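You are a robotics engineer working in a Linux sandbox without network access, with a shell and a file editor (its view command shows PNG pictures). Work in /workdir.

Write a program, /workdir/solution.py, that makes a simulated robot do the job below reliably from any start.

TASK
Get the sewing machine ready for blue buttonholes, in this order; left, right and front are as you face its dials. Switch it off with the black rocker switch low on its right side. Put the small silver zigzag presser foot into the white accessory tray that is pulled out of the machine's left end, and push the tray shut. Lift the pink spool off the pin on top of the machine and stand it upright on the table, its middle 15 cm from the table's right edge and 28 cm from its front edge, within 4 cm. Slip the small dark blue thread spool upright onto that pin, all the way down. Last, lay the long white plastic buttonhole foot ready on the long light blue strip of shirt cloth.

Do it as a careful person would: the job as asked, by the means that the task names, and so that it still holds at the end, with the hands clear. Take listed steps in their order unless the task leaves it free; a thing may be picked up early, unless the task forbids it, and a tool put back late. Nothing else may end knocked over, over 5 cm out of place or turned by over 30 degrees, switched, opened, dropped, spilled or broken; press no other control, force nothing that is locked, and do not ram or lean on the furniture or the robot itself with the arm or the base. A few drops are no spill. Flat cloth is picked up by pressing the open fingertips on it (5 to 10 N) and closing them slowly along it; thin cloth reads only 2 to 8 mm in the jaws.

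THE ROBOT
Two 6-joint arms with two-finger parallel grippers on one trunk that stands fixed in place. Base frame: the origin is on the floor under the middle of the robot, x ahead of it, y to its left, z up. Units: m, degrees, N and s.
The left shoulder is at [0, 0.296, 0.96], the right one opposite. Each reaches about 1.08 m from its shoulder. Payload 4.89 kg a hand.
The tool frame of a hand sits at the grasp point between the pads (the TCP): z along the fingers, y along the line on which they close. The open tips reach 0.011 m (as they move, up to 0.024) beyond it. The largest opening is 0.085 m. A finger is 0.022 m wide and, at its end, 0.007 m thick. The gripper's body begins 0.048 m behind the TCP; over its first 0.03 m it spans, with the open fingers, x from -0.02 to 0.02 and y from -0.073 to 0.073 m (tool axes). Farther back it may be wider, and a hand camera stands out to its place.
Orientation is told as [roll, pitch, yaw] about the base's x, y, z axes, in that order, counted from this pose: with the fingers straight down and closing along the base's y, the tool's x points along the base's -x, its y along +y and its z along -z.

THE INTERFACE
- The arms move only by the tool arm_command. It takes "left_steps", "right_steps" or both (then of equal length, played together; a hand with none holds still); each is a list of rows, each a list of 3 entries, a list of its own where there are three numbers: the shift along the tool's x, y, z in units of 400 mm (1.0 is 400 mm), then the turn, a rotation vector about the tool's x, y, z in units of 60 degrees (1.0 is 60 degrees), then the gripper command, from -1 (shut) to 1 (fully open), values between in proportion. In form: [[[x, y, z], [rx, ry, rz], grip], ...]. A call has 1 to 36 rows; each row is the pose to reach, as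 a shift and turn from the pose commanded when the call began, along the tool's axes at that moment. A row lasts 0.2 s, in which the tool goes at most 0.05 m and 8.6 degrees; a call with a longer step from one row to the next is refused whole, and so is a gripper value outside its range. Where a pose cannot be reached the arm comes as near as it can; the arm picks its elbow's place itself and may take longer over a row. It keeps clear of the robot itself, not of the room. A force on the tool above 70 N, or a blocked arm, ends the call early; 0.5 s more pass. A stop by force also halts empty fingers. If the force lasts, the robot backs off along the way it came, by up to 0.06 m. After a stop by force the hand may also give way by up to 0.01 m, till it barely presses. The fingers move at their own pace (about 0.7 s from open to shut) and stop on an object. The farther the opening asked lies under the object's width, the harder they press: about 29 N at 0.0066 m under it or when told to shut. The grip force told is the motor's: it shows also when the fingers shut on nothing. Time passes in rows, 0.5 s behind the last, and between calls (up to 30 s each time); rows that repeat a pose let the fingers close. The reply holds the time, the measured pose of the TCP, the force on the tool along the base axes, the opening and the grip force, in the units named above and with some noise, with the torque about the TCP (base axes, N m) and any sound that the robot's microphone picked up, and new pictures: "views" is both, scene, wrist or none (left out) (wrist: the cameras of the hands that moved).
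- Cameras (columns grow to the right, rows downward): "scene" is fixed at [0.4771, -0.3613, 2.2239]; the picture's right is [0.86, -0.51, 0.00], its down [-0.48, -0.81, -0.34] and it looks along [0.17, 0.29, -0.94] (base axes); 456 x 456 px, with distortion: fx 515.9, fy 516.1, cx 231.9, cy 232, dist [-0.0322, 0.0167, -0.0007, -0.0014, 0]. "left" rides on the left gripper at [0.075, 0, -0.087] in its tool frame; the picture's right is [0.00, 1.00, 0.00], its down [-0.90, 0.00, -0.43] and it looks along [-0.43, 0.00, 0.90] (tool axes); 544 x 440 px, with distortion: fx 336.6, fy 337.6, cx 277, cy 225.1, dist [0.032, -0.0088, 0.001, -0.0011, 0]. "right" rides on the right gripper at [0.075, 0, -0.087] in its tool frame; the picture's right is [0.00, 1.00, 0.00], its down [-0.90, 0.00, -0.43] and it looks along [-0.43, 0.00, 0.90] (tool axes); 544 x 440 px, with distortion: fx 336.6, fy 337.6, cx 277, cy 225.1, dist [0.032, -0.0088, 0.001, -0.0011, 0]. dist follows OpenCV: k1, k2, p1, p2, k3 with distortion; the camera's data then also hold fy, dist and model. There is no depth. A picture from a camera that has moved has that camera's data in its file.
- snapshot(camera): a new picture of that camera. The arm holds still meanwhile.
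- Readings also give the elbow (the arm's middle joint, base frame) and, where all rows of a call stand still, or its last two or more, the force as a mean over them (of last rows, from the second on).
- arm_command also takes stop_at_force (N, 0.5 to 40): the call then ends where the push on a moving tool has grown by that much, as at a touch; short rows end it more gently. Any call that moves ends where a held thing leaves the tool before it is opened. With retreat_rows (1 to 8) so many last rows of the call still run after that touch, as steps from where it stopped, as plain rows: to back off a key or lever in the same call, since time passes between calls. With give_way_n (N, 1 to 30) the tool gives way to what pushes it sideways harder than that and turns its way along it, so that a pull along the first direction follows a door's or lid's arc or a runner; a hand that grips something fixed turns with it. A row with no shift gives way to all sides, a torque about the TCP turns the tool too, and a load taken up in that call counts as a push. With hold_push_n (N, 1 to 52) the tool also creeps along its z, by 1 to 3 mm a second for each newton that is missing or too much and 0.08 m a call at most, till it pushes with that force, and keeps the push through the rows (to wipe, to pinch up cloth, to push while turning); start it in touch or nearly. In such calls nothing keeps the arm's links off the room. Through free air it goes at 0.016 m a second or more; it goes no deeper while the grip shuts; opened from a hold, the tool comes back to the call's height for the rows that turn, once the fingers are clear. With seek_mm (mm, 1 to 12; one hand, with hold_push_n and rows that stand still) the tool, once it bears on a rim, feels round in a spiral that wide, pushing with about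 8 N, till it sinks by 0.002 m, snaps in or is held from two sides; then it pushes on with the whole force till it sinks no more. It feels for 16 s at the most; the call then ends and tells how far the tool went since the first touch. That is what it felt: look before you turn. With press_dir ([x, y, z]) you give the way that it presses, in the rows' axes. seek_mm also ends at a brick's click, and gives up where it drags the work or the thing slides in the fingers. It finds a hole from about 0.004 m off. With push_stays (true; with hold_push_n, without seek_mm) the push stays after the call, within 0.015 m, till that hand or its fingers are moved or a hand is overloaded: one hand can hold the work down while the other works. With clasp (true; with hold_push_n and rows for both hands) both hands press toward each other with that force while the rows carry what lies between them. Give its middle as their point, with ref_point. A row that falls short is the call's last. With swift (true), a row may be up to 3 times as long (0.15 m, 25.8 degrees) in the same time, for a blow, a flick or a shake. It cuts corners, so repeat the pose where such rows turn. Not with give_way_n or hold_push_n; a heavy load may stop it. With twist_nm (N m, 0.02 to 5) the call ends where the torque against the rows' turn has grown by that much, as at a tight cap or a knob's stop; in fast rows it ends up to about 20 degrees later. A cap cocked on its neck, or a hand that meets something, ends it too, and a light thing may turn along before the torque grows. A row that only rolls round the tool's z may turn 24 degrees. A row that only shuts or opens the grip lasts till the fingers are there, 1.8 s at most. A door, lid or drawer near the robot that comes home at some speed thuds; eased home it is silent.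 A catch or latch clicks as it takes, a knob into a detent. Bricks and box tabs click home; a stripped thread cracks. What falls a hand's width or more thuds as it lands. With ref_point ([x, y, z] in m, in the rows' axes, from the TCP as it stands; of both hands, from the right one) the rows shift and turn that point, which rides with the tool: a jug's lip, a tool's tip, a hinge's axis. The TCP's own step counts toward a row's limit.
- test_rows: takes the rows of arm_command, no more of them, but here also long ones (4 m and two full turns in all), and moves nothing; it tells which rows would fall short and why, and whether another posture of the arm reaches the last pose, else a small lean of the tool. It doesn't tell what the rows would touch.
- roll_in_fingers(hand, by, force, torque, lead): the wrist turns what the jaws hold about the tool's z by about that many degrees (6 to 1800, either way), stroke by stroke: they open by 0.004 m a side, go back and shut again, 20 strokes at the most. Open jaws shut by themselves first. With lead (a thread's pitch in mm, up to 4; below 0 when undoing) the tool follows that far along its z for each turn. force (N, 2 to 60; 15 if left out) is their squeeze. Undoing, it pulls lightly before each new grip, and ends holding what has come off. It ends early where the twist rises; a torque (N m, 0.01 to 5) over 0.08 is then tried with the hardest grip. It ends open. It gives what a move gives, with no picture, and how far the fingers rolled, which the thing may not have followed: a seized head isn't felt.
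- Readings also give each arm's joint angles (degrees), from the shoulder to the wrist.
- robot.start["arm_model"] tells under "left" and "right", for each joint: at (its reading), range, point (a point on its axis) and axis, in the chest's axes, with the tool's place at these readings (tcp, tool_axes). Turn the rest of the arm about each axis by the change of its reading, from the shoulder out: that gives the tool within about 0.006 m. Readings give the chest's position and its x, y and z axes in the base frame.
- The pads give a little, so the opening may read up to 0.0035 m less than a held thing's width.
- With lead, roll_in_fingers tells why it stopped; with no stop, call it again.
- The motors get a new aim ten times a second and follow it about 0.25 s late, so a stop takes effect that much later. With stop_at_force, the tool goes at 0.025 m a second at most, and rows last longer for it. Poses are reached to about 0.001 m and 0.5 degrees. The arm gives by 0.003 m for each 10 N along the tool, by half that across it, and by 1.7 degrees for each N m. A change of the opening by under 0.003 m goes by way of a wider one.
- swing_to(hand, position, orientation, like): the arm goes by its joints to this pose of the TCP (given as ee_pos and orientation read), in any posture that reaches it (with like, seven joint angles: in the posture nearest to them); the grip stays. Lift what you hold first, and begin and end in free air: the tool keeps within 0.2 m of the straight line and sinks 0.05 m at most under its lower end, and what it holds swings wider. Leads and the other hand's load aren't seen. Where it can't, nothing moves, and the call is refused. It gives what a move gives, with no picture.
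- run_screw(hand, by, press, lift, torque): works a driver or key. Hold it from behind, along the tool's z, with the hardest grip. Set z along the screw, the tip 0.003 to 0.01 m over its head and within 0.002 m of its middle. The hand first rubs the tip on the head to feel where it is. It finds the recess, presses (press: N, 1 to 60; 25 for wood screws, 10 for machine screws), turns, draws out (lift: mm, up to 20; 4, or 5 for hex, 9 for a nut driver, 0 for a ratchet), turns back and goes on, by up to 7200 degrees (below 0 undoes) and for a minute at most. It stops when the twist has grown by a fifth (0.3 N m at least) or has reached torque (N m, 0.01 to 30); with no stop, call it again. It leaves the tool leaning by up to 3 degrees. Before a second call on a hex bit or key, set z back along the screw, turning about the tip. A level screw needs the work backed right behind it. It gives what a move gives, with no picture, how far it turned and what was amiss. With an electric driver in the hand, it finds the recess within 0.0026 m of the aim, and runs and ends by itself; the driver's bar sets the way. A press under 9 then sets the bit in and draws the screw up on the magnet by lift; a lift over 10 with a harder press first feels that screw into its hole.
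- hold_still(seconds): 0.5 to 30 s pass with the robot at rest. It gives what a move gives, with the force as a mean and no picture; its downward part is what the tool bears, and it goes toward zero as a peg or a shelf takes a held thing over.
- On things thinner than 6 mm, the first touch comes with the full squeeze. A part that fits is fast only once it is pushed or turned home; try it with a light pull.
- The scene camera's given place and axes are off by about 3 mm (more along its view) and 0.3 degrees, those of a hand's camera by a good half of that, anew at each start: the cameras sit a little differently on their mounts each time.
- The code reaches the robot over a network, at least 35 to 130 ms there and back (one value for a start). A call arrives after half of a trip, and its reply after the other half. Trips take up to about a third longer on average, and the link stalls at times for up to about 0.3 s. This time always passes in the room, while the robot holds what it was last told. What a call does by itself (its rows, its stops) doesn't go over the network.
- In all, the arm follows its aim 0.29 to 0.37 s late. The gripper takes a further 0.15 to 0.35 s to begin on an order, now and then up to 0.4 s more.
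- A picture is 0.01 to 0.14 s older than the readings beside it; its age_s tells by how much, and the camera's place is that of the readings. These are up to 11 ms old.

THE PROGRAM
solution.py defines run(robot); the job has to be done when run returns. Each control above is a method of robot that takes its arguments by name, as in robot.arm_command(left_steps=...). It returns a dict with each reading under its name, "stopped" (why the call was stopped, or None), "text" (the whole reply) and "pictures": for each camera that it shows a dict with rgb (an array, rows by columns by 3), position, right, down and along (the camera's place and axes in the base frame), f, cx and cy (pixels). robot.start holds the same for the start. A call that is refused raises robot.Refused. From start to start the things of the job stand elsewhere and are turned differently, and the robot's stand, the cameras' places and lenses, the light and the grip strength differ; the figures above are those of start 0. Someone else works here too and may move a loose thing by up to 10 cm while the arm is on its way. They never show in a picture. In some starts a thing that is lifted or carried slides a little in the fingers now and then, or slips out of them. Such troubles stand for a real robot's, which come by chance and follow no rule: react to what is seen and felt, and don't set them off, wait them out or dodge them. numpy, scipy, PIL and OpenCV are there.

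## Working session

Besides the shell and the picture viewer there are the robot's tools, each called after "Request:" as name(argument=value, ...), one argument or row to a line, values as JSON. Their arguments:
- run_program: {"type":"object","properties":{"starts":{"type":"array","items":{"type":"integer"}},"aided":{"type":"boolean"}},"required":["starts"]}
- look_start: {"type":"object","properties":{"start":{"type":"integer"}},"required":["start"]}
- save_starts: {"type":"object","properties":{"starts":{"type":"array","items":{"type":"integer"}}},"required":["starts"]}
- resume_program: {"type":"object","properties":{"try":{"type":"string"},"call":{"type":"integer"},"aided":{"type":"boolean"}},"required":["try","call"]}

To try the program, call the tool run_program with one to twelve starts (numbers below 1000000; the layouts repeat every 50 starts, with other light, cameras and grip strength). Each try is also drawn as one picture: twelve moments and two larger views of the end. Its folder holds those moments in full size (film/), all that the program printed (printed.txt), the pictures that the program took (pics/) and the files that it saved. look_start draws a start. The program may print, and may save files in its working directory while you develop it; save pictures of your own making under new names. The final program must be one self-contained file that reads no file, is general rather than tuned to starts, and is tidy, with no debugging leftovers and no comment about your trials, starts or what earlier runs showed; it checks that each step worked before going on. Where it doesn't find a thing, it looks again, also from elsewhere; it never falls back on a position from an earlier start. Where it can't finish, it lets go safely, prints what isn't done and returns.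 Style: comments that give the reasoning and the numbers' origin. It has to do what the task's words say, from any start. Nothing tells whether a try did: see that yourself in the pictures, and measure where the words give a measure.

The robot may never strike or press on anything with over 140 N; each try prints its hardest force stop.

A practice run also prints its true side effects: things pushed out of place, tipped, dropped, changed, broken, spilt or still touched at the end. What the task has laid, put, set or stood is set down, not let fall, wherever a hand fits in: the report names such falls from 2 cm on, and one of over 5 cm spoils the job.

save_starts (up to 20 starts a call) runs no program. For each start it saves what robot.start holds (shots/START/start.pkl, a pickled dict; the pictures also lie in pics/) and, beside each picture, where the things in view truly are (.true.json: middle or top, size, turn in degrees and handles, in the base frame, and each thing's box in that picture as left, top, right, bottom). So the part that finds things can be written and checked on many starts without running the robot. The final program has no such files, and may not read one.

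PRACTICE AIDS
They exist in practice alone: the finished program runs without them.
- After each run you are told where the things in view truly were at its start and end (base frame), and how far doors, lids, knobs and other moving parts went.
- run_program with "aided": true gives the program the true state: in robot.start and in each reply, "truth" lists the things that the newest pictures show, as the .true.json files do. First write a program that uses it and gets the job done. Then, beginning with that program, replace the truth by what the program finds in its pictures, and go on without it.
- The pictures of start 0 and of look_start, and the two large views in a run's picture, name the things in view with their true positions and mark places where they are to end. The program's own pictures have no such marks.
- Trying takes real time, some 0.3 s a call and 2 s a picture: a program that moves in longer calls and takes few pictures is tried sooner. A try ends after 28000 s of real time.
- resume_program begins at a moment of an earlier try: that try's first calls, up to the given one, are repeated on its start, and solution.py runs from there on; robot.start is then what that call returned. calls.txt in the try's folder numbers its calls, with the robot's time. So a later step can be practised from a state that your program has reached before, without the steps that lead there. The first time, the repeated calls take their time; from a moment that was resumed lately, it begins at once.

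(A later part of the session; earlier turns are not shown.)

View /workdir/v/a.png

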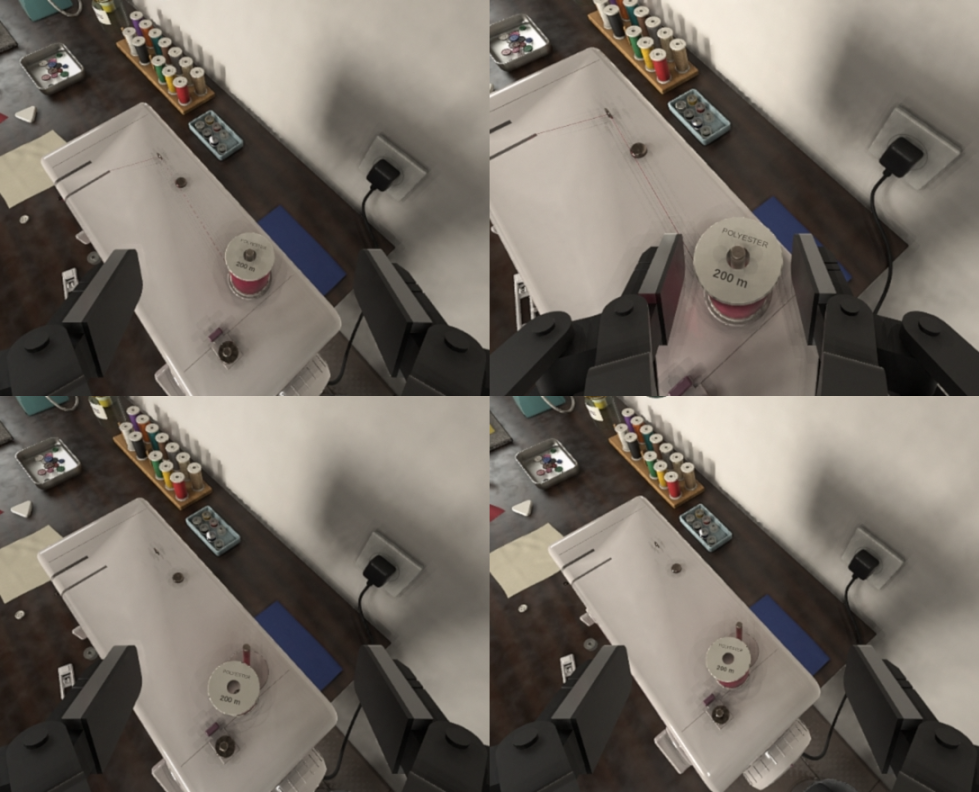

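```bash
cd /workdir; ls; wc -l src/*; cat src/50_job.py
```

```text
aided.py
calib.pkl
calib_test.py
dev.py
e0.py
e1.py
e2.py
e3.py
e4.py
e5.py
e6.py
e7.py
e8.py
ev.sh
geo.py
kin.py
learn.py
mk.sh
mont.py
pics
reach.py
rep.py
rocker.pkl
runlog.py
runs
sets.py
setup.py
short.sh
shots
solution.py
spy.py
src
start0
t1.py
t10.py
t11.py
t12.py
t13.py
t13b.py
t14.py
t15.py
t16.py
t17.py
t18.py
t2.py
t20.py
t21.py
t22.py
t23.py
t24.py
t3.py
t4.py
t5.py
t6.py
t7.py
t8.py
t9.py
tab.py
toes.pkl
truth.py
v
zz.py
zz2.py
zz3.py
zz4.py
   122 src/00_head.py
   154 src/10_picture.py
   120 src/20_arm.py
    82 src/25_room.py
   296 src/30_hand.py
   134 src/40_machine.py
    57 src/42_parts.py
   128 src/44_spools.py
   216 src/45_things.py
   743 src/50_job.py
  2052 total
# ---------------------------------------------------------------------------------------------
# The job
# ---------------------------------------------------------------------------------------------

TRIES = 6                      # for each step
HOVER = 0.07                   # the last look at a foot is taken from this far above the grip
TOUCH = 2.5                    # N, about four times the force reading's noise
PINK_PLACE = vec(0.28, 0.15, TABLE_Z)   # in the table's frame, as the task gives it

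# A foot is taken from straight above, across its width: (width, places along it with the best first).
# On the zigzag foot the pads have to cover the upturned toes: held by its flat sole alone, it rolls
# over. On the buttonhole foot they keep off the tabs.
FOOT_GRIPS = {ZIGZAG: (0.016, [0.005]), BUTTONHOLE: (0.0208, [0.011, 0.025, 0.04, -0.0425])}
FOOT_PLAY = 0.014              # the fingers open by this much more than a foot's width
SPOOL_WIDTH, SPOOL_PLAY = 0.028, 0.018   # the opening on the thread; this much more leaves 8 mm beside each flange
SPOOL_OPENING = SPOOL_WIDTH + SPOOL_PLAY
SPOOL_TILTS = (52, 56, 60)
FALLEN_TILTS = (58, 64, 70, 75)   # flatter than that, the hand's body would meet the table
SEARCH_PLACES = ((0.27, 0.3), (0.27, 0.12), (0.1, 0.2), (0.15, 0.45), (0.38, 0.48), (0.58, 0.5), (0.2, 0.7))


def spool_grip(spool, azimuth, tilt):
    """A spool is taken above its middle with slanted fingers. The steeper they are, the better they
    clear what lies on the table; from a tilt of 50 degrees on, the camera sees both the top and the
    lower end of the spool, and the flatter they are, the farther the arm reaches at the pin."""
    return putting(vec(0, 0, 0.01), spool.p + 0.036 * UP, tool_axes(tilt, azimuth, 180))


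def before(grip):
    """Where the hand waits above a spool's grip."""
    return grip.raised(0.06).backed(0.03)


def over_table(grip, width):
    """The grip, drawn back as far as it takes for the pads to stay 1.5 mm over the table."""
    pads = np.vstack([gripper_balls(opening)[0] for opening in (width, width + SPOOL_PLAY)])
    low = np.min(grip(pads[:, :3])[:, 2] - 1.4 * pads[:, 3]) - TABLE_Z - 0.0015   # their corners stand out of the balls
    return grip.backed(min(low, 0) / grip.R[2, 2])


def lean(frame):
    return math.degrees(math.acos(np.clip(frame.R[2, 2], -1, 1)))


def upright(hand, place, share=1.0):
    """The tool pose that brings the held spool's underside to `place` and takes its lean out."""
    spool = hand.pose @ hand.held
    axis = unit(np.cross(spool.R[:, 2], UP) + 1e-12)
    return putting(hand.held.p, place, spin(share * lean(spool) * axis) @ hand.pose.R)


def ring(middle, radius):
    return middle + rim(radius, 0, range(0, 360, 30))[:, 0]


def distance(a, b):
    return np.linalg.norm((a - b)[:2])


def best(options, score, least=-math.inf):
    """The option with the highest score, if that is over `least`; else None."""
    scores = [score(option) for option in options]
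    return options[np.argmax(scores)] if len(scores) and max(scores) > least else None


class Job:
    def __init__(self, robot):
        self.room = Room()
        self.left, self.right = Hand(robot, "left", self.room), Hand(robot, "right", self.room)
        self.left.other, self.right.other = self.right, self.left
        self.on_table = {ZIGZAG, BUTTONHOLE, BLUE, CLOTH}
        self.seen = {}          # the frames of loose things, where they were last seen
        self.fallen = set()     # the things that have slipped and have not been taken up again
        self.empty_tray = None  # what look_at_tray gave before the zigzag foot was fetched
        self.spool_hand = None  # the hand that serves the pin,
        self.spool_tilt = None  # and the tilt of its fingers there

    def use(self, hand):
        hand.other.park()
        return hand

    # ----- looking -----

    def note(self, picture):
        """Take down where the picture shows the loose things, and give these."""
        things = TableView(picture, self.room, self.on_table).things
        for name, frame in things.items():
            self.place(name, frame)
        return things

    def place(self, name, frame):
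        self.seen[name] = frame
        if name != CLOTH:
            self.room.things[name] = thing_balls(name, frame)

    def find(self, hand, name):
        """Look for a thing where it was last seen, and then all over the table, with either hand."""
        reach, far = (0.13, 0.42) if name == CLOTH else (0.07, 0.3)
        places = [self.seen[name].p] if name in self.seen else []
        places += [self.room.table([x, y, TABLE_Z]) for x, y in SEARCH_PLACES]
        # A spool's thread shows only in a slanted view, and the lamp's glare moves with the view.
        slants = [unit(vec(-0.5, 0, 1)), UP] if name in THREAD_RADIUS else [UP, unit(vec(-0.5, 0, 1))]
        for place, slant in [(places[0], slant) for slant in slants] + [(p, s) for s in slants for p in places[1:]]:
            for looker in (hand, hand.other):
                try:
                    things = self.note(self.use(looker).look(ring(place, reach), far, self.room.machine.R @ slant))
                except Unreachable:
                    continue
                if name in things:
                    self.use(hand)
                    return things[name]
                break
        raise Trouble(f"the {name} is nowhere to be seen on the table")

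    def survey(self):
        """Find the machine, the table's edges and what lies about."""
        room, pictures = self.room, []
        # Nothing is known yet, so the hands stay at their start height, far over the table.
        for azimuth in (0, 30, -30):
            for hand, y in ((self.left, 0.28), (self.right, -0.24)):
                hand.travel(Pose(vec(0.45, y, 1.28), tool_axes(35, azimuth)))
                pictures.append(hand.picture())
            room.machine = find_machine(pictures[-2:])
            if room.machine is not None:
                break
        else:
            raise Trouble("the sewing machine is nowhere to be seen")
        hand = self.use(self.right)
        close = hand.look(room.machine(PANEL_EDGES[::6, 0]), 0.38, room.machine.R @ unit(vec(-1, 0, 1)))
        room.machine = fit_machine([close], room.machine, [8, 5, 3, 2]) or room.machine
        pictures = []
        corner = room.machine(grid(np.linspace(-0.55, -0.15, 5), np.linspace(-0.11, 0.25, 5), TABLE_Z))
        for far, slant in ((0.5, (0, -0.2)), (0.46, (0.1, 0.25)), (0.56, (-0.2, 0)), (0.42, (0.2, -0.3))):
            pictures.append(hand.look(corner, far, room.machine.R @ unit(vec(*slant, 1))))
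            room.table = find_table(pictures, room.machine) if len(pictures) > 1 else None
            if room.table is not None:
                break
        else:
            raise Trouble("the table's edges are not to be seen")
        for picture in pictures:
            self.note(picture)

    # ----- the switch -----

    def switch_off(self):
        """Press the rocker's O with one corner of the shut fingers, which leaves the I half free."""
        hand, machine = self.use(self.right), self.room.machine
        corner, inward = vec(-FINGER_HALF_WIDTH, FINGER_THICKNESS, tip_length(0)), machine.R[:, 1]
        press = best([putting(corner, machine(SWITCH_OFF), machine.R @ tool_axes(45, azimuth)) for azimuth in (50, 60, 70)],
                     lambda pose: min(0.004, hand.gap([pose.backed(0.05), pose.backed(0.012)], 0)), 0)
        if press is None:
            raise Trouble("the switch is out of reach")
        hand.open_to(WIDEST)
        hand.travel(press.backed(0.08))
        rocker = find_rocker(hand.picture(), machine)
        if rocker is None:
            rocker = find_rocker(hand.look(machine(SWITCH_OFF - [0, 0.03, 0]), 0.2, machine.R @ unit(vec(-1, -1, 0.7))), machine)
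            hand.travel(press.backed(0.08))
        if rocker is None:
            raise Trouble("the switch is not to be seen")
        mark, on = rocker
        if on:
            press = putting(corner, mark - 0.001 * machine.R[:, 0] - 0.003 * UP, press.R)   # low, for leverage
            hand.open_to(0)
            hand.settle(press.shifted(-0.012 * inward), 0.0012)
            hand.feel(press.shifted(0.008 * inward), 8, 0.001)   # it rocks over at about 4 N, after 3 mm
            clicked = hand.clicked
            hand.line(press.shifted(-0.02 * inward))
            hand.line(press.backed(0.08))
            hand.open_to(WIDEST)
            rocker = find_rocker(hand.picture(), machine)
            if rocker[1] if rocker else not clicked:
                raise Trouble("the switch has not rocked over")

    # ----- the feet -----

    def foot_grip(self, hand, name, foot):
        """The best free pose for taking a foot, with the open tips on the table; or None."""
        width, places = FOOT_GRIPS[name]
        tips = vec(0, 0, tip_length(width + FOOT_PLAY))
        # With the zigzag foot's heel on the camera's side, the fingers stay off the tray's high front cover.
        options = [(putting(tips, foot([along, 0, 0]), tool_axes(0, foot.yaw + flip)), rank + 10 * (name == ZIGZAG and flip > 0))
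                   for rank, along in enumerate(places) for flip in (0, 180)]

        def score(option):
            pose, rank = option
            gap = min(hand.gap([pose, pose.raised(0.035)], width + FOOT_PLAY, (name, "other arm")),
                      hand.gap([pose.raised(HOVER)], WIDEST, (name, "other arm")))
            return -1 if gap < 0.002 else 1 + min(gap, 0.008) - 0.001 * rank - 1e-6 * hand.effort(pose)

        option = best(options, score, 0)
        return option and option[0]

    def drag_clear(self, hand, name, foot):
        """Draw a foot out with a fingertip on its back, to where there is room for the hand."""
        spot = foot([0.025 if name == BUTTONHOLE else 0, 0, 0.006])
        presses = [putting(vec(0.008, 0, tip_length(0)), spot, tool_axes(20, azimuth)) for azimuth in (0, -30, 30, -60, 60)]
        for length, azimuth in itertools.product((0.03, 0.05, 0.08), (180, 150, -150, 120, -120, 90, -90, 60, -60, 0)):
            shift = length * self.room.machine.R @ heading(azimuth)
            way = [share * shift for share in np.linspace(0, 1, round(length / 0.005) + 1)]
            gaps = [self.room.gap(foot_balls(foot.shifted(step), name), NO_LOAD, (name,)) for step in way]
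            if min(gaps) < min(gaps[0] - 0.001, 0.005) or gaps[-1] < 0.02 or not self.foot_grip(hand, name, foot.shifted(shift)):
                continue
            press = best(presses, lambda pose: min(0.01, hand.gap([pose.backed(0.09), pose, pose.shifted(shift)], 0, (name,))), 0.002)
            if press is not None:
                break
        else:
            raise Trouble(f"there is no room to take the {name}")
        hand.travel(press.backed(0.09))
        seen = self.note(hand.picture()).get(name)
        if seen is None or distance(seen.p, foot.p) > 0.004:
            return
        hand.open_to(0)
        hand.line(press.raised(0.01))
        hand.feel(press.raised(-0.008), TOUCH, 0.001)
        pressed = hand.aim.raised(-0.001)   # the arm's give makes about 3 N of this millimetre
        hand.free_move([pressed.shifted(step) for step in way])
        hand.line(hand.aim.backed(0.09))
        self.place(name, foot.shifted(shift))

    def take_foot(self, hand, name):
        """Grip a foot, with the tips on the table."""
        width, foot = FOOT_GRIPS[name][0], None
        for _ in range(2 * TRIES):
            foot = foot or self.find(hand, name)
            grip = self.foot_grip(hand, name, foot)
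            if grip is None:
                self.drag_clear(hand, name, foot)
                foot = None
                continue
            # It may have been moved meanwhile: go on only if it is seen again from right above it.
            hand.travel(grip.raised(HOVER))
            foot = self.note(hand.picture()).get(name)
            aimed, grip = grip, foot and self.foot_grip(hand, name, foot)
            if grip and distance(grip.p, aimed.p) < 0.015 and angle_between(grip, aimed) < 20:
                break
        else:
            raise Trouble(f"the {name} is not where it was seen")
        hand.open_to(width + FOOT_PLAY)
        hand.settle(grip.raised(0.015), 0.0012)
        if not hand.feel(grip.raised(-0.008), TOUCH) or hand.pose.p[2] > grip.p[2] + 0.003:
            raise Trouble(f"the fingertips did not come down beside the {name}")
        # The tips stay on the table, as the zigzag foot's sole is only 2 mm thick. A light grip
        # first lets the foot turn into line.
        hand.open_to(width - 0.004)
        hand.open_to(0)
        if not 0.4 * width < hand.opening < width + 0.003:
            raise Trouble(f"the fingers missed the {name}")
        hand.hold(name, grip.inverse() @ foot)
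        self.room.things.pop(name)

    def lay_foot(self, hand, end):
        """From close above it, bring the tool down to `end` and leave the held foot there."""
        name, foot = hand.holding, end @ hand.held
        hand.feel(end.raised(-0.008), TOUCH)
        if hand.pose.p[2] > end.p[2] + 0.004:   # one end hangs down: let the table turn it level
            hand.feel(end.raised(-0.008), 2 * TOUCH)
        hand.line(hand.aim.raised(0.001))
        hand.let_go(FOOT_GRIPS[name][0] + FOOT_PLAY)
        hand.line(end.raised(HOVER))
        self.place(name, foot)

    def look_at_tray(self):
        """A picture from above the tray, the place it was taken from, and where it shows the tray's end."""
        hand, machine = self.use(self.left), self.room.machine
        end = TRAY_SHUT_Y + self.room.tray_out
        points = machine(grid(np.linspace(-0.08, 0.02, 4), np.linspace(max(end - 0.12, 0.25), end + 0.02, 5), TRAY_TOP_Z + 0.003))
        for far, slant in ((0.19, (0, 0)), (0.25, (-0.15, 0.1)), (0.3, (-0.3, 0.2))):
            picture = hand.look(points, far, machine.R @ unit(vec(*slant, 1)))
            tray = find_tray(picture, machine)
            if tray is not None:
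                self.room.tray_out = tray[1]
                return picture, hand.aim, machine.shifted(machine.R @ vec(tray[0], tray[1] - TRAY_TRAVEL, 0))
        raise Trouble("the tray is not to be seen")
< truncated lines 352-530 >
...OAD)

    def spare_places(self, near):
        """Places on the bare table between the cloth and the machine where the hand that serves the pin
        can take a spool; the roomy and near ones first."""
        places = self.room.table(grid(np.arange(0.17, 0.32, 0.035), np.arange(0.08, 0.45, 0.04), TABLE_Z)).reshape(-1, 3)
        for place in sorted(places, key=lambda place: 0.1 * distance(place, near) - min(self.room_at(place), 0.07)):
            if len(self.table_grips(self.spool_hand, None, level_pose(*place, 0), self.spool_tilt)) > 2:
                yield place

    def standing_place(self, hand):
        """Where the held spool is to be stood, and the grip there. The pink goes to its own place if it can."""
        name, goal = hand.holding, self.room.table(PINK_PLACE)
        tilt = float(np.clip(180 - lean(hand.held), SPOOL_TILTS[0], FALLEN_TILTS[-1]))

        def merit(place):
            return min(0.045, self.room_at(place)) - 0.6 * distance(place, goal)

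        # Of the 4 cm that the task allows, up to 2.4 serve to leave room round the other things.
        round_goal = sorted([goal] + [place for r in (0.008, 0.016, 0.024) for place in ring(goal, r)], key=merit, reverse=True)
        groups = [round_goal[:9], round_goal[9:]] if name == PINK else []
        for group in itertools.chain(groups, ([place] for place in self.spare_places(hand.pose.p))):
            options = [(score + 0.3 * merit(place), place, grip) for place in group if self.room_at(place) > 0.002
                       for score, grip in self.table_grips(hand, name, level_pose(*place, 0), tilt)]
            if options:
                return max(options, key=lambda option: option[0])[1:]
        raise Trouble(f"there is no room to stand the {name}")

    def stand_spool(self, hand):
        """Stand the held spool on the table, and give its frame as it is seen afterwards."""
        name = hand.holding
        place, grip = self.standing_place(hand)
        hand.travel(grip.raised(HOVER))
        self.measure_held(hand)
        ends = (upright(hand, place, share) for share in (1, 0.7, 0.4, 0))
        end = next((end for end in ends if hand.gap([end, before(end)], SPOOL_OPENING) > 0.002), grip)
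        hand.line(end.raised(0.012))
        if not hand.feel(end.raised(-0.016), TOUCH):
            raise Trouble(f"the {name} did not meet the table")
        hand.let_go(SPOOL_OPENING)
        hand.line(before(hand.aim))
        hand.open_to(WIDEST)
        self.on_table.add(name)
        self.place(name, level_pose(*place, 0))
        return self.note(hand.picture()).get(name) or self.find(hand, name)

    def grip_from_above(self, name, spool, grips, width):
        """Take a spool with the hand and the grip that have most room. Gives the hand, or None if none is free."""
        opening = width + SPOOL_PLAY

        def score(option):
            hand, (rank, grip) = option
            gap = hand.gap([grip, grip.backed(0.04), grip.backed(0.08)], opening, (name, "other arm"))
            return -1 if gap < 0.002 else 1 + min(gap, 0.008) - 0.0005 * rank - 1e-6 * hand.effort(grip)

        option = best(list(itertools.product((self.left, self.right), grips)), score, 0)
        if option is None:
            return None
        hand, grip = self.use(option[0]), option[1][1]
        hand.open_to(WIDEST)
        hand.travel(grip.backed(0.08))
        picture = hand.picture()
        seen = fit_lying_spool(picture, spool, name) if lean(spool) > 45 else seek_flange(picture, spool, 0.005)
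        shift = seen and (seen(SPOOL_MIDDLE) - spool(SPOOL_MIDDLE)) * [1, 1, 0]
        if seen is None or np.linalg.norm(shift) > 0.008 or abs(seen.R[:, 2] @ spool.R[:, 2]) < 0.97:
            raise Trouble(f"the {name} is not where it was seen")
        hand.open_to(opening)
        hand.line(grip.shifted(shift).backed(0.045))
        if hand.feel(grip.shifted(shift), TOUCH, 0.004):
            raise Trouble(f"the fingers did not come down round the {name}")
        self.shut_on_spool(hand, name, grip.inverse() @ spool, width)
        return hand

    def label_up(self, name, spool):
        """A lying spool's frame with its z toward the end that bears the label, which is its top."""
        for end in sorted((spool, end_for_end(spool)), key=lambda end: end.R[0, 2]):   # the one facing the robot first
            for hand in (self.left, self.right) if end.R[1, 2] > 0 else (self.right, self.left):
                try:
                    picture = self.use(hand).look(end(ring(SPOOL_HEIGHT * UP, SPOOL_RADIUS)), 0.19, unit(end.R[:, 2] + UP))
                except Unreachable:
                    continue
                contrast = label_contrast(picture, end)
                if contrast is not None:   # the print reads 0.14 to 0.28, the bare end 0.08 at most
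                    return end if contrast > 0.11 else end_for_end(end)
        return spool

    def stand_up(self, name, spool):
        """Stand a spool that has fallen over. The hand takes it slanted along its axis, the way it would
        take it if the table were a wall."""
        for _ in range(2):
            spool = self.label_up(name, spool)
            # The fingertips stay 2 mm over the table, or pass over a foot that lies alongside.
            grips = [(rank + 4 * (up > 0.005), (spool @ spool_grip(BASE, 0, tilt)).raised(up))
                     for rank, tilt in enumerate(FALLEN_TILTS) for up in (0.0045, 0.011)]
            hand = self.grip_from_above(name, spool, grips, SPOOL_WIDTH)
            if hand is not None:
                hand.line(hand.aim.raised(HOVER))
                return self.stand_spool(hand)
            spool = self.shift_spool(name, spool)
        raise Trouble(f"there is no room to stand the {name} up")

    def shift_spool(self, name, spool):
        """Take a spool from above, as it stands or lies, to where there is room round it."""
        if lean(spool) < 45:
            point, choices = spool.p + 0.04 * UP, [(range(0, 360, 20), SPOOL_WIDTH, [0])]
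        else:   # across it, where need be off its middle, or else by its ends
            along = azimuth_of(spool.R[:, 2])
            point, choices = spool(SPOOL_MIDDLE), [((along, along + 180), SPOOL_WIDTH, [0, -0.015, 0.015]),
                                                   ((along - 90, along + 90), SPOOL_HEIGHT, [0, -0.006, 0.006])]
        for azimuths, width, offsets in choices:
            grips = [((abs(tilt) + abs(cant)) / 10 + 200 * abs(off),
                      over_table(putting(vec(0, 0, 0.012), point + off * heading(azimuth), tool_axes(tilt, azimuth) @ turn("x", cant)), width))
                     for azimuth, off, tilt, cant in itertools.product(azimuths, offsets, (0, -15, 15, -35, 35), (0, -12, 12))]
            hand = self.grip_from_above(name, spool, grips, width)
            if hand is not None:
                break
        else:
            raise Trouble(f"there is no room to take the {name}")
        hand.line(hand.aim.raised(0.018))
        self.lay_aside(hand)
        return self.find(hand, name)

    def lay_aside(self, hand):
        """Set a spool that is held from above down on a spare place; a lying one with its top toward the robot."""
        name, spool = hand.holding, hand.aim @ hand.held
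        height, turned = (SPOOL_RADIUS, 180 - azimuth_of(spool.R[:, 2])) if lean(spool) > 45 else (SPOOL_HEIGHT / 2, 0)
        for place, off in ((place, off) for place in self.spare_places(spool.p) for off in (0, 45, -45, 90, -90, 180)):
            end = putting(hand.held(SPOOL_MIDDLE), place + height * UP, turn("z", turned + off) @ hand.aim.R)
            if hand.gap([end, end.backed(0.08)], hand.opening + SPOOL_PLAY) > 0.005:
                break
        else:
            raise Trouble(f"there is no room to set the {name} down")
        hand.carry_low([end.raised(0.018)])
        hand.feel(end.raised(-0.012), TOUCH)
        spool = hand.pose @ hand.held
        hand.let_go(hand.opening + SPOOL_PLAY)
        hand.line(hand.aim.backed(0.08))
        self.place(name, spool)

    def spool_on_pin(self, hand, grip):
        """The name and frame of the spool that shows on the pin, looking from above its grip."""
        hand.open_to(WIDEST)
        hand.travel(before(grip))
        for pose in (before(grip), before(grip).backed(0.03)):
            hand.line(pose)
            picture = hand.picture()
            spool = seek_flange(picture, self.room.machine.raised(PIN_SEAT_Z), 0.005)
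            name = spool and spool_name(picture, spool)
            if name:
                return name, spool
        return None, None

    def lift_on_pin(self, hand, name, spool, grip, height):
        """Grip the spool that is on the pin, and draw it slowly straight up."""
        self.grip_spool(hand, name, spool, grip.shifted((spool.p - self.room.machine.p) * [1, 1, 0]))
        if hand.feel(hand.aim.raised(height), 10, 0.005):
            raise Trouble(f"the {name} sticks on the pin")

    def lower_on_pin(self, hand):
        for force in (4, 8):   # rubbing on the pin may end the first push early
            above = hand.pose(hand.held.p)[2] - PIN_SEAT_Z
            if above > 0.002:
                hand.feel(hand.aim.raised(-above - 0.007), force, 0.002)
        hand.let_go(SPOOL_OPENING)
        hand.line(before(hand.aim))

    def stand_pink_spool(self):
        hand, grip = self.pin_grip()
        name, spool = self.spool_on_pin(hand, grip)
        if name == PINK:
            self.lift_on_pin(hand, PINK, spool, grip, PIN_TIP_Z - PIN_SEAT_Z + 0.007)
            self.correct_pink_spool(self.stand_spool(hand))
        else:
            self.correct_pink_spool()

    def correct_pink_spool(self, spool=None):
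        """See that the pink spool stands on its place, and stand it there if it does not."""
        def placed():
            return lean(spool) < 45 and distance(spool.p, self.room.table(PINK_PLACE)) < 0.032

        hand = self.pin_grip()[0]
        self.on_table.add(PINK)
        spool = spool or self.find(hand, PINK)
        if lean(spool) > 45:
            spool = self.stand_up(PINK, spool)
        if PINK in self.fallen or not placed():
            self.take_spool(self.use(hand), PINK, spool)
            spool = self.stand_spool(hand)
        if not placed():
            raise Trouble("the pink spool does not stand on its place")

    def mount_blue_spool(self):
        hand, grip = self.pin_grip()
        name, spool = self.spool_on_pin(hand, grip)
        if name is None:
            self.take_spool(hand, BLUE)
            hand.travel(grip.raised(PIN_TIP_Z - PIN_SEAT_Z + 0.009))
            self.find_pin(hand)
        elif name == BLUE:   # an earlier try has dropped it there or left it short: seat it by hand
            self.lift_on_pin(hand, BLUE, spool, grip, 0.02)
        if hand.holding:
            self.lower_on_pin(hand)
            name, spool = self.spool_on_pin(hand, grip)
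        if name != BLUE or spool.p[2] > PIN_SEAT_Z + 0.004:
            raise Trouble("the blue spool is not all the way down on the pin")
        self.on_table.remove(BLUE)

    def find_pin(self, hand):
        """Get the held spool's hole over the pin's tip. It has only 1.4 mm of play, and the spool can shift in
        the fingers. So it is measured there before each try, and the last millimetres are found by touch."""
        length = PIN_TIP_Z - PIN_SEAT_Z
        for _ in range(3):
            if not self.measure_held(hand):
                raise Trouble("the blue spool is not to be made out in the fingers")
            over = upright(hand, self.room.machine([0, 0, PIN_TIP_Z + 0.005]))
            if hand.gap([over, over.raised(-length)], ignore=("pin",)) < -0.005:
                raise Trouble("the blue spool has turned too far in the fingers")
            hand.settle(over, 0.001)
            if hand.feel(over.raised(-0.017), TOUCH, 0.001):
                hand.seek_down()
            if hand.pose(hand.held.p)[2] < PIN_TIP_Z - 0.007:
                return
            hand.line(over)
        raise Trouble("the blue spool does not find the pin")

    # ----- when a step fails -----

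    def rise(self, hand):
        """Take a hand that is among things up into free air."""
        if hand.gap_at(hand.angles, cruising=True) < TRAVEL_GAP:
            if not hand.holding and hand.grip == -1 and hand.opening > 0.002:
                hand.open_to(hand.opening + 0.008)
            hand.line(best([hand.aim.raised(up).backed(back) for up, back in ((0.07, 0), (0.05, 0.04), (0, 0.07), (0.03, 0))],
                           lambda pose: hand.gap([pose], ignore=("pin",))))

    def put_down(self, hand):
        name = hand.holding
        if name in BODY:   # back to where it lay
            end = self.seen[name] @ hand.held.inverse()
            hand.travel(end.raised(HOVER))
            self.lay_foot(hand, end)
        elif hand.held.R[0, 2] > 0.3 and hand.held.R[2, 2] < 0:   # its top is toward the camera, as in spool_grip
            self.stand_spool(hand)
        else:
            self.lay_aside(hand)

    def back_off(self):
        for hand in (self.left, self.right):
            self.rise(hand)
            if hand.holding:
                self.put_down(hand)

    def attempt(self, step):
        """Carry out a step. Each try begins with free hands and a new look at how things stand."""
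        for number in range(TRIES):
            try:
                if number:
                    self.back_off()
                return step()
            except Trouble as trouble:
                print(f"Trouble: {trouble}.")
                if isinstance(trouble, Slipped):   # the search for it begins under where it fell
                    self.seen[trouble.name] = level_pose(*trouble.place[:2], TABLE_Z, 0)
                    self.fallen.add(trouble.name)
                if number == TRIES - 1:
                    raise


def run(robot):
    job = Job(robot)
    steps = [(job.survey, "finding the machine and the table"),
             (job.switch_off, "switching the machine off"),
             (job.stow_zigzag_foot, "putting the zigzag foot into the tray"),
             (job.shut_tray, "shutting the tray"),
             (job.stand_pink_spool, "standing the pink spool on the table"),
             (job.mount_blue_spool, "slipping the blue spool onto the pin"),
             (job.lay_buttonhole_foot, "laying the buttonhole foot on the strip"),
             (job.correct_pink_spool, "seeing that the pink spool still stands on its place")]
    try:
        while steps:
            job.attempt(steps[0][0])
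            steps.pop(0)
    except (Trouble, robot.Refused) as trouble:
        print(f"Stopped: {trouble}. Not done: {'; '.join(what for _, what in steps)}.")
    else:
        print("All steps are done.")
    for move in (job.back_off, job.left.park, job.right.park):
        try:
            job.attempt(move)
        except (Trouble, robot.Refused) as trouble:
            print(f"A hand is not clear: {trouble}.")
```

```bash
cd /workdir; sed -n 248,435p src/50_job.py
```

```text
            raise Trouble(f"the fingers missed the {name}")
        hand.hold(name, grip.inverse() @ foot)
        self.room.things.pop(name)

    def lay_foot(self, hand, end):
        """From close above it, bring the tool down to `end` and leave the held foot there."""
        name, foot = hand.holding, end @ hand.held
        hand.feel(end.raised(-0.008), TOUCH)
        if hand.pose.p[2] > end.p[2] + 0.004:   # one end hangs down: let the table turn it level
            hand.feel(end.raised(-0.008), 2 * TOUCH)
        hand.line(hand.aim.raised(0.001))
        hand.let_go(FOOT_GRIPS[name][0] + FOOT_PLAY)
        hand.line(end.raised(HOVER))
        self.place(name, foot)

    def look_at_tray(self):
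        """A picture from above the tray, the place it was taken from, and where it shows the tray's end."""
        hand, machine = self.use(self.left), self.room.machine
        end = TRAY_SHUT_Y + self.room.tray_out
        points = machine(grid(np.linspace(-0.08, 0.02, 4), np.linspace(max(end - 0.12, 0.25), end + 0.02, 5), TRAY_TOP_Z + 0.003))
        for far, slant in ((0.19, (0, 0)), (0.25, (-0.15, 0.1)), (0.3, (-0.3, 0.2))):
            picture = hand.look(points, far, machine.R @ unit(vec(*slant, 1)))
            tray = find_tray(picture, machine)
            if tray is not None:
                self.room.tray_out = tray[1]
                return picture, hand.aim, machine.shifted(machine.R @ vec(tray[0], tray[1] - TRAY_TRAVEL, 0))
        raise Trouble("the tray is not to be seen")

    def stow_zigzag_foot(self):
        hand = self.use(self.left)
        if self.empty_tray is None:
            self.empty_tray = self.look_at_tray()
        elif self.foot_in_tray():
            return
        if self.room.tray_out < TRAY_TRAVEL - 0.015:
            raise Trouble("the tray is not pulled out")
        tray = self.empty_tray[2]
        self.take_foot(hand, ZIGZAG)
        held = hand.held
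        hand.line(hand.aim.raised(HOVER))
        # The hand fits only between the machine's head and the tray's end cap, closing along the tray
        # and nearly upright; it leans back as little as the reach asks for.
        over, inside, down = TRAY_TOP_Z + 0.02, BIN_FLOOR_Z + 0.04, BIN_FLOOR_Z + 0.02

        def at(x, tilt, roll, z):
            return putting(held.p, tray([x, 0.303, z]), tray.R @ tool_axes(tilt, 0, roll))

        def score(option):
            gap = hand.gap([at(*option, z) for z in (over, inside, down + 0.003)], hand.opening + 0.005)
            return min(gap, 0.002) - 1e-5 * option[1] - 0.01 * abs(option[0] - np.mean(BIN_X))

        option = best(list(itertools.product((-0.043, -0.041, -0.039, -0.037), range(0, 19, 3), (0, 180))), score, -0.005)
        if option is None:
            raise Trouble("the tray is out of reach")
        # The bin's back wall is low. So the foot goes straight on down, a little off the front cover,
        # and is lined up only where a slip would be a short fall.
        hand.travel(at(*option, over))
        hand.line(at(*option, inside).shifted(0.004 * tray.R[:, 0]))
        hand.settle(at(*option, inside), 0.001)
        hand.feel(at(*option, BIN_FLOOR_Z - 0.003), 3, 0.002)
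        if hand.pose(held.p)[2] > down + 0.004:
            raise Trouble("the zigzag foot did not go down into the tray")
        hand.line(hand.aim.raised(0.001))
        hand.let_go(hand.opening + 0.006)
        hand.line(at(*option, over))
        if not self.foot_in_tray():
            raise Trouble("the zigzag foot does not show in the tray")

    def foot_in_tray(self):
        empty, viewpoint, tray = self.empty_tray
        self.left.travel(viewpoint)
        self.left.open_to(WIDEST)
        # The foot covers 5 cm2, of which some may be hidden or as grey as the bin.
        if bin_change(empty, self.left.picture(), tray) > 1e-4:
            self.on_table.discard(ZIGZAG)
        return ZIGZAG not in self.on_table

    def shut_tray(self):
        """Push the middle of the end cap, below its grip, with one corner of the shut fingers."""
        hand, machine = self.use(self.left), self.room.machine
        corner, end = vec(-FINGER_HALF_WIDTH, -FINGER_THICKNESS, tip_length(0)), TRAY_SHUT_Y + self.room.tray_out

        def at(azimuth, y):
            return putting(corner, machine([-0.035, y, 0.81]), machine.R @ tool_axes(45, azimuth))

        azimuth = best((-80, -65, -50, -35), lambda a: min(0.01, hand.gap(
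            [at(a, end + 0.025).raised(0.06), at(a, end + 0.025), at(a, TRAY_SHUT_Y)], 0, ("tray",))), 0)
        if azimuth is None:
            raise Trouble("the tray's end is out of reach")
        hand.open_to(0)
        hand.travel(at(azimuth, end + 0.025).raised(0.06))
        hand.line(at(azimuth, end + 0.025))
        hand.feel(at(azimuth, TRAY_SHUT_Y - 0.009), 15, 0.004)   # it slides at a few newtons
        self.room.tray_out = machine.local(hand.pose(corner))[1] - TRAY_SHUT_Y
        hand.line(at(azimuth, TRAY_SHUT_Y + self.room.tray_out + 0.05))
        self.look_at_tray()
        if self.room.tray_out > 0.003:
            raise Trouble("the tray has not gone all the way in")

    def lay_buttonhole_foot(self):
        foot, cloth = (self.seen.get(name) or self.find(self.use(self.left), name) for name in (BUTTONHOLE, CLOTH))
        hand = self.use(max((self.left, self.right), key=lambda hand: (
            hand.gap([Pose(cloth.p + 0.02 * UP, FINGERS_DOWN)], ignore=("other arm",)) > 0,
            self.foot_grip(hand, BUTTONHOLE, foot) is not None, -distance(hand.arm.shoulder @ hand.arm.mirror, foot.p))))
        self.find(hand, CLOTH)
        self.take_foot(hand, BUTTONHOLE)
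        hand.line(hand.aim.raised(0.018))
        cloth = self.seen[CLOTH]
        # With its guide the foot reaches from -72 to 54 mm, so its own middle goes 9 mm past the strip's.
        ends = [cloth @ level_pose(0, 0, 0.002, flip) @ level_pose(0.009, 0, 0, 0) @ hand.held.inverse() for flip in (0, 180)]
        ends = sorted((end for end in ends if hand.gap([end, end.raised(HOVER)], ignore=("other arm",)) > 0), key=hand.effort)
        if not ends:
            raise Trouble("the strip of cloth is out of reach")
        self.lay_foot(hand, hand.carry_low([end.raised(0.018) for end in ends]).raised(-0.018))
        cloth, foot = self.find(hand, CLOTH), self.find(hand, BUTTONHOLE)
        if np.any(np.abs(cloth.local(foot_balls(foot, BUTTONHOLE)[:, :3])[:, :2]) > CLOTH_SIZE / 2 - 0.008):
            raise Trouble("the buttonhole foot is not wholly on the strip")

    # ----- the spools -----

    def pin_grip(self):
        """The hand for the spools, and its grip on a spool that sits on the pin."""
        seat = self.room.machine.raised(PIN_SEAT_Z)

        def score(option):
            hand, azimuth, tilt = option
            grip = spool_grip(seat, azimuth, tilt)
            gap = hand.gap([grip, grip.raised(0.07), before(grip)], WIDEST, ("pin", "other arm"))
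            if gap < 0.002:
                return -1
            # Keep the elbow bent and the roll off its limit, so that there is room for corrections.
            angles = hand.arm.joints(grip.raised(0.07))
            return (1000 * min(gap, 0.01) + min(angles[2], 50) / 5 + min(175 - abs(angles[5]), 15) / 3
                    + 5 * (angles[4] < 90) + 4 * (hand is self.right) + (60 - tilt) / 2)

        option = best(list(itertools.product((self.right, self.left), range(-90, 91, 5), SPOOL_TILTS)), score, 0)
        if option is None:
            raise Trouble("the pin is out of reach")
        self.spool_hand, azimuth, self.spool_tilt = option
        return self.use(self.spool_hand), spool_grip(seat, azimuth, self.spool_tilt)

    def table_grips(self, hand, name, spool, tilt):
        """The free grips on a spool that stands on the table, each with a score."""
        grips = []
        for azimuth in range(-130, 131, 10):
            grip = spool_grip(spool, azimuth, tilt)
            gap = hand.gap([grip, grip.raised(0.05), before(grip)], SPOOL_OPENING, (name, "other arm"))
            if gap > 0.003:   # a millimetre of room weighs as much as 20 degrees of joint travel
                grips.append((min(gap, 0.012) - 5e-5 * hand.effort(before(grip)), grip))
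        return grips

    def shut_on_spool(self, hand, name, held, width=SPOOL_WIDTH):
        hand.open_to(0)
        if abs(hand.opening - width) > 0.005:
            raise Trouble(f"the fingers missed the {name}")
        hand.hold(name, held)
        self.room.things.pop(name, None)
        self.fallen.discard(name)

    def grip_spool(self, hand, name, spool, grip):
        """Come down round the spool and shut the fingers, if it is still there then."""
        hand.open_to(SPOOL_OPENING)
        hand.line(grip.raised(0.045))
        touched = hand.feel(grip, TOUCH, 0.005)
        there = None if touched else seek_flange(hand.picture(), spool, 0.005)
        if there is None:
            raise Trouble(f"the {name} is not between the fingers")
        hand.settle(grip.shifted((there.p - spool.p) * [1, 1, 0]), 0.0012)
        self.shut_on_spool(hand, name, grip.inverse() @ spool)

    def take_spool(self, hand, name, spool=None):
        """Lift a spool off the table."""
        for _ in range(2 * TRIES):
            spool = spool or self.find(hand, name)
            if lean(spool) > 45:
                spool = self.stand_up(name, spool)
                self.use(hand)
            grips = self.table_grips(hand, name, spool, self.spool_tilt)
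            if not grips:
                self.shift_spool(name, spool)
                spool = None
                continue
            grip = max(grips, key=lambda option: option[0])[1]
            # It may have been moved meanwhile: go on only if it is seen again from right above it.
            hand.open_to(WIDEST)
            hand.travel(before(grip))
            aimed, spool = spool, self.note(hand.picture()).get(name)
            if spool and distance(spool.p, aimed.p) < 0.006 and lean(spool) < 45:
```

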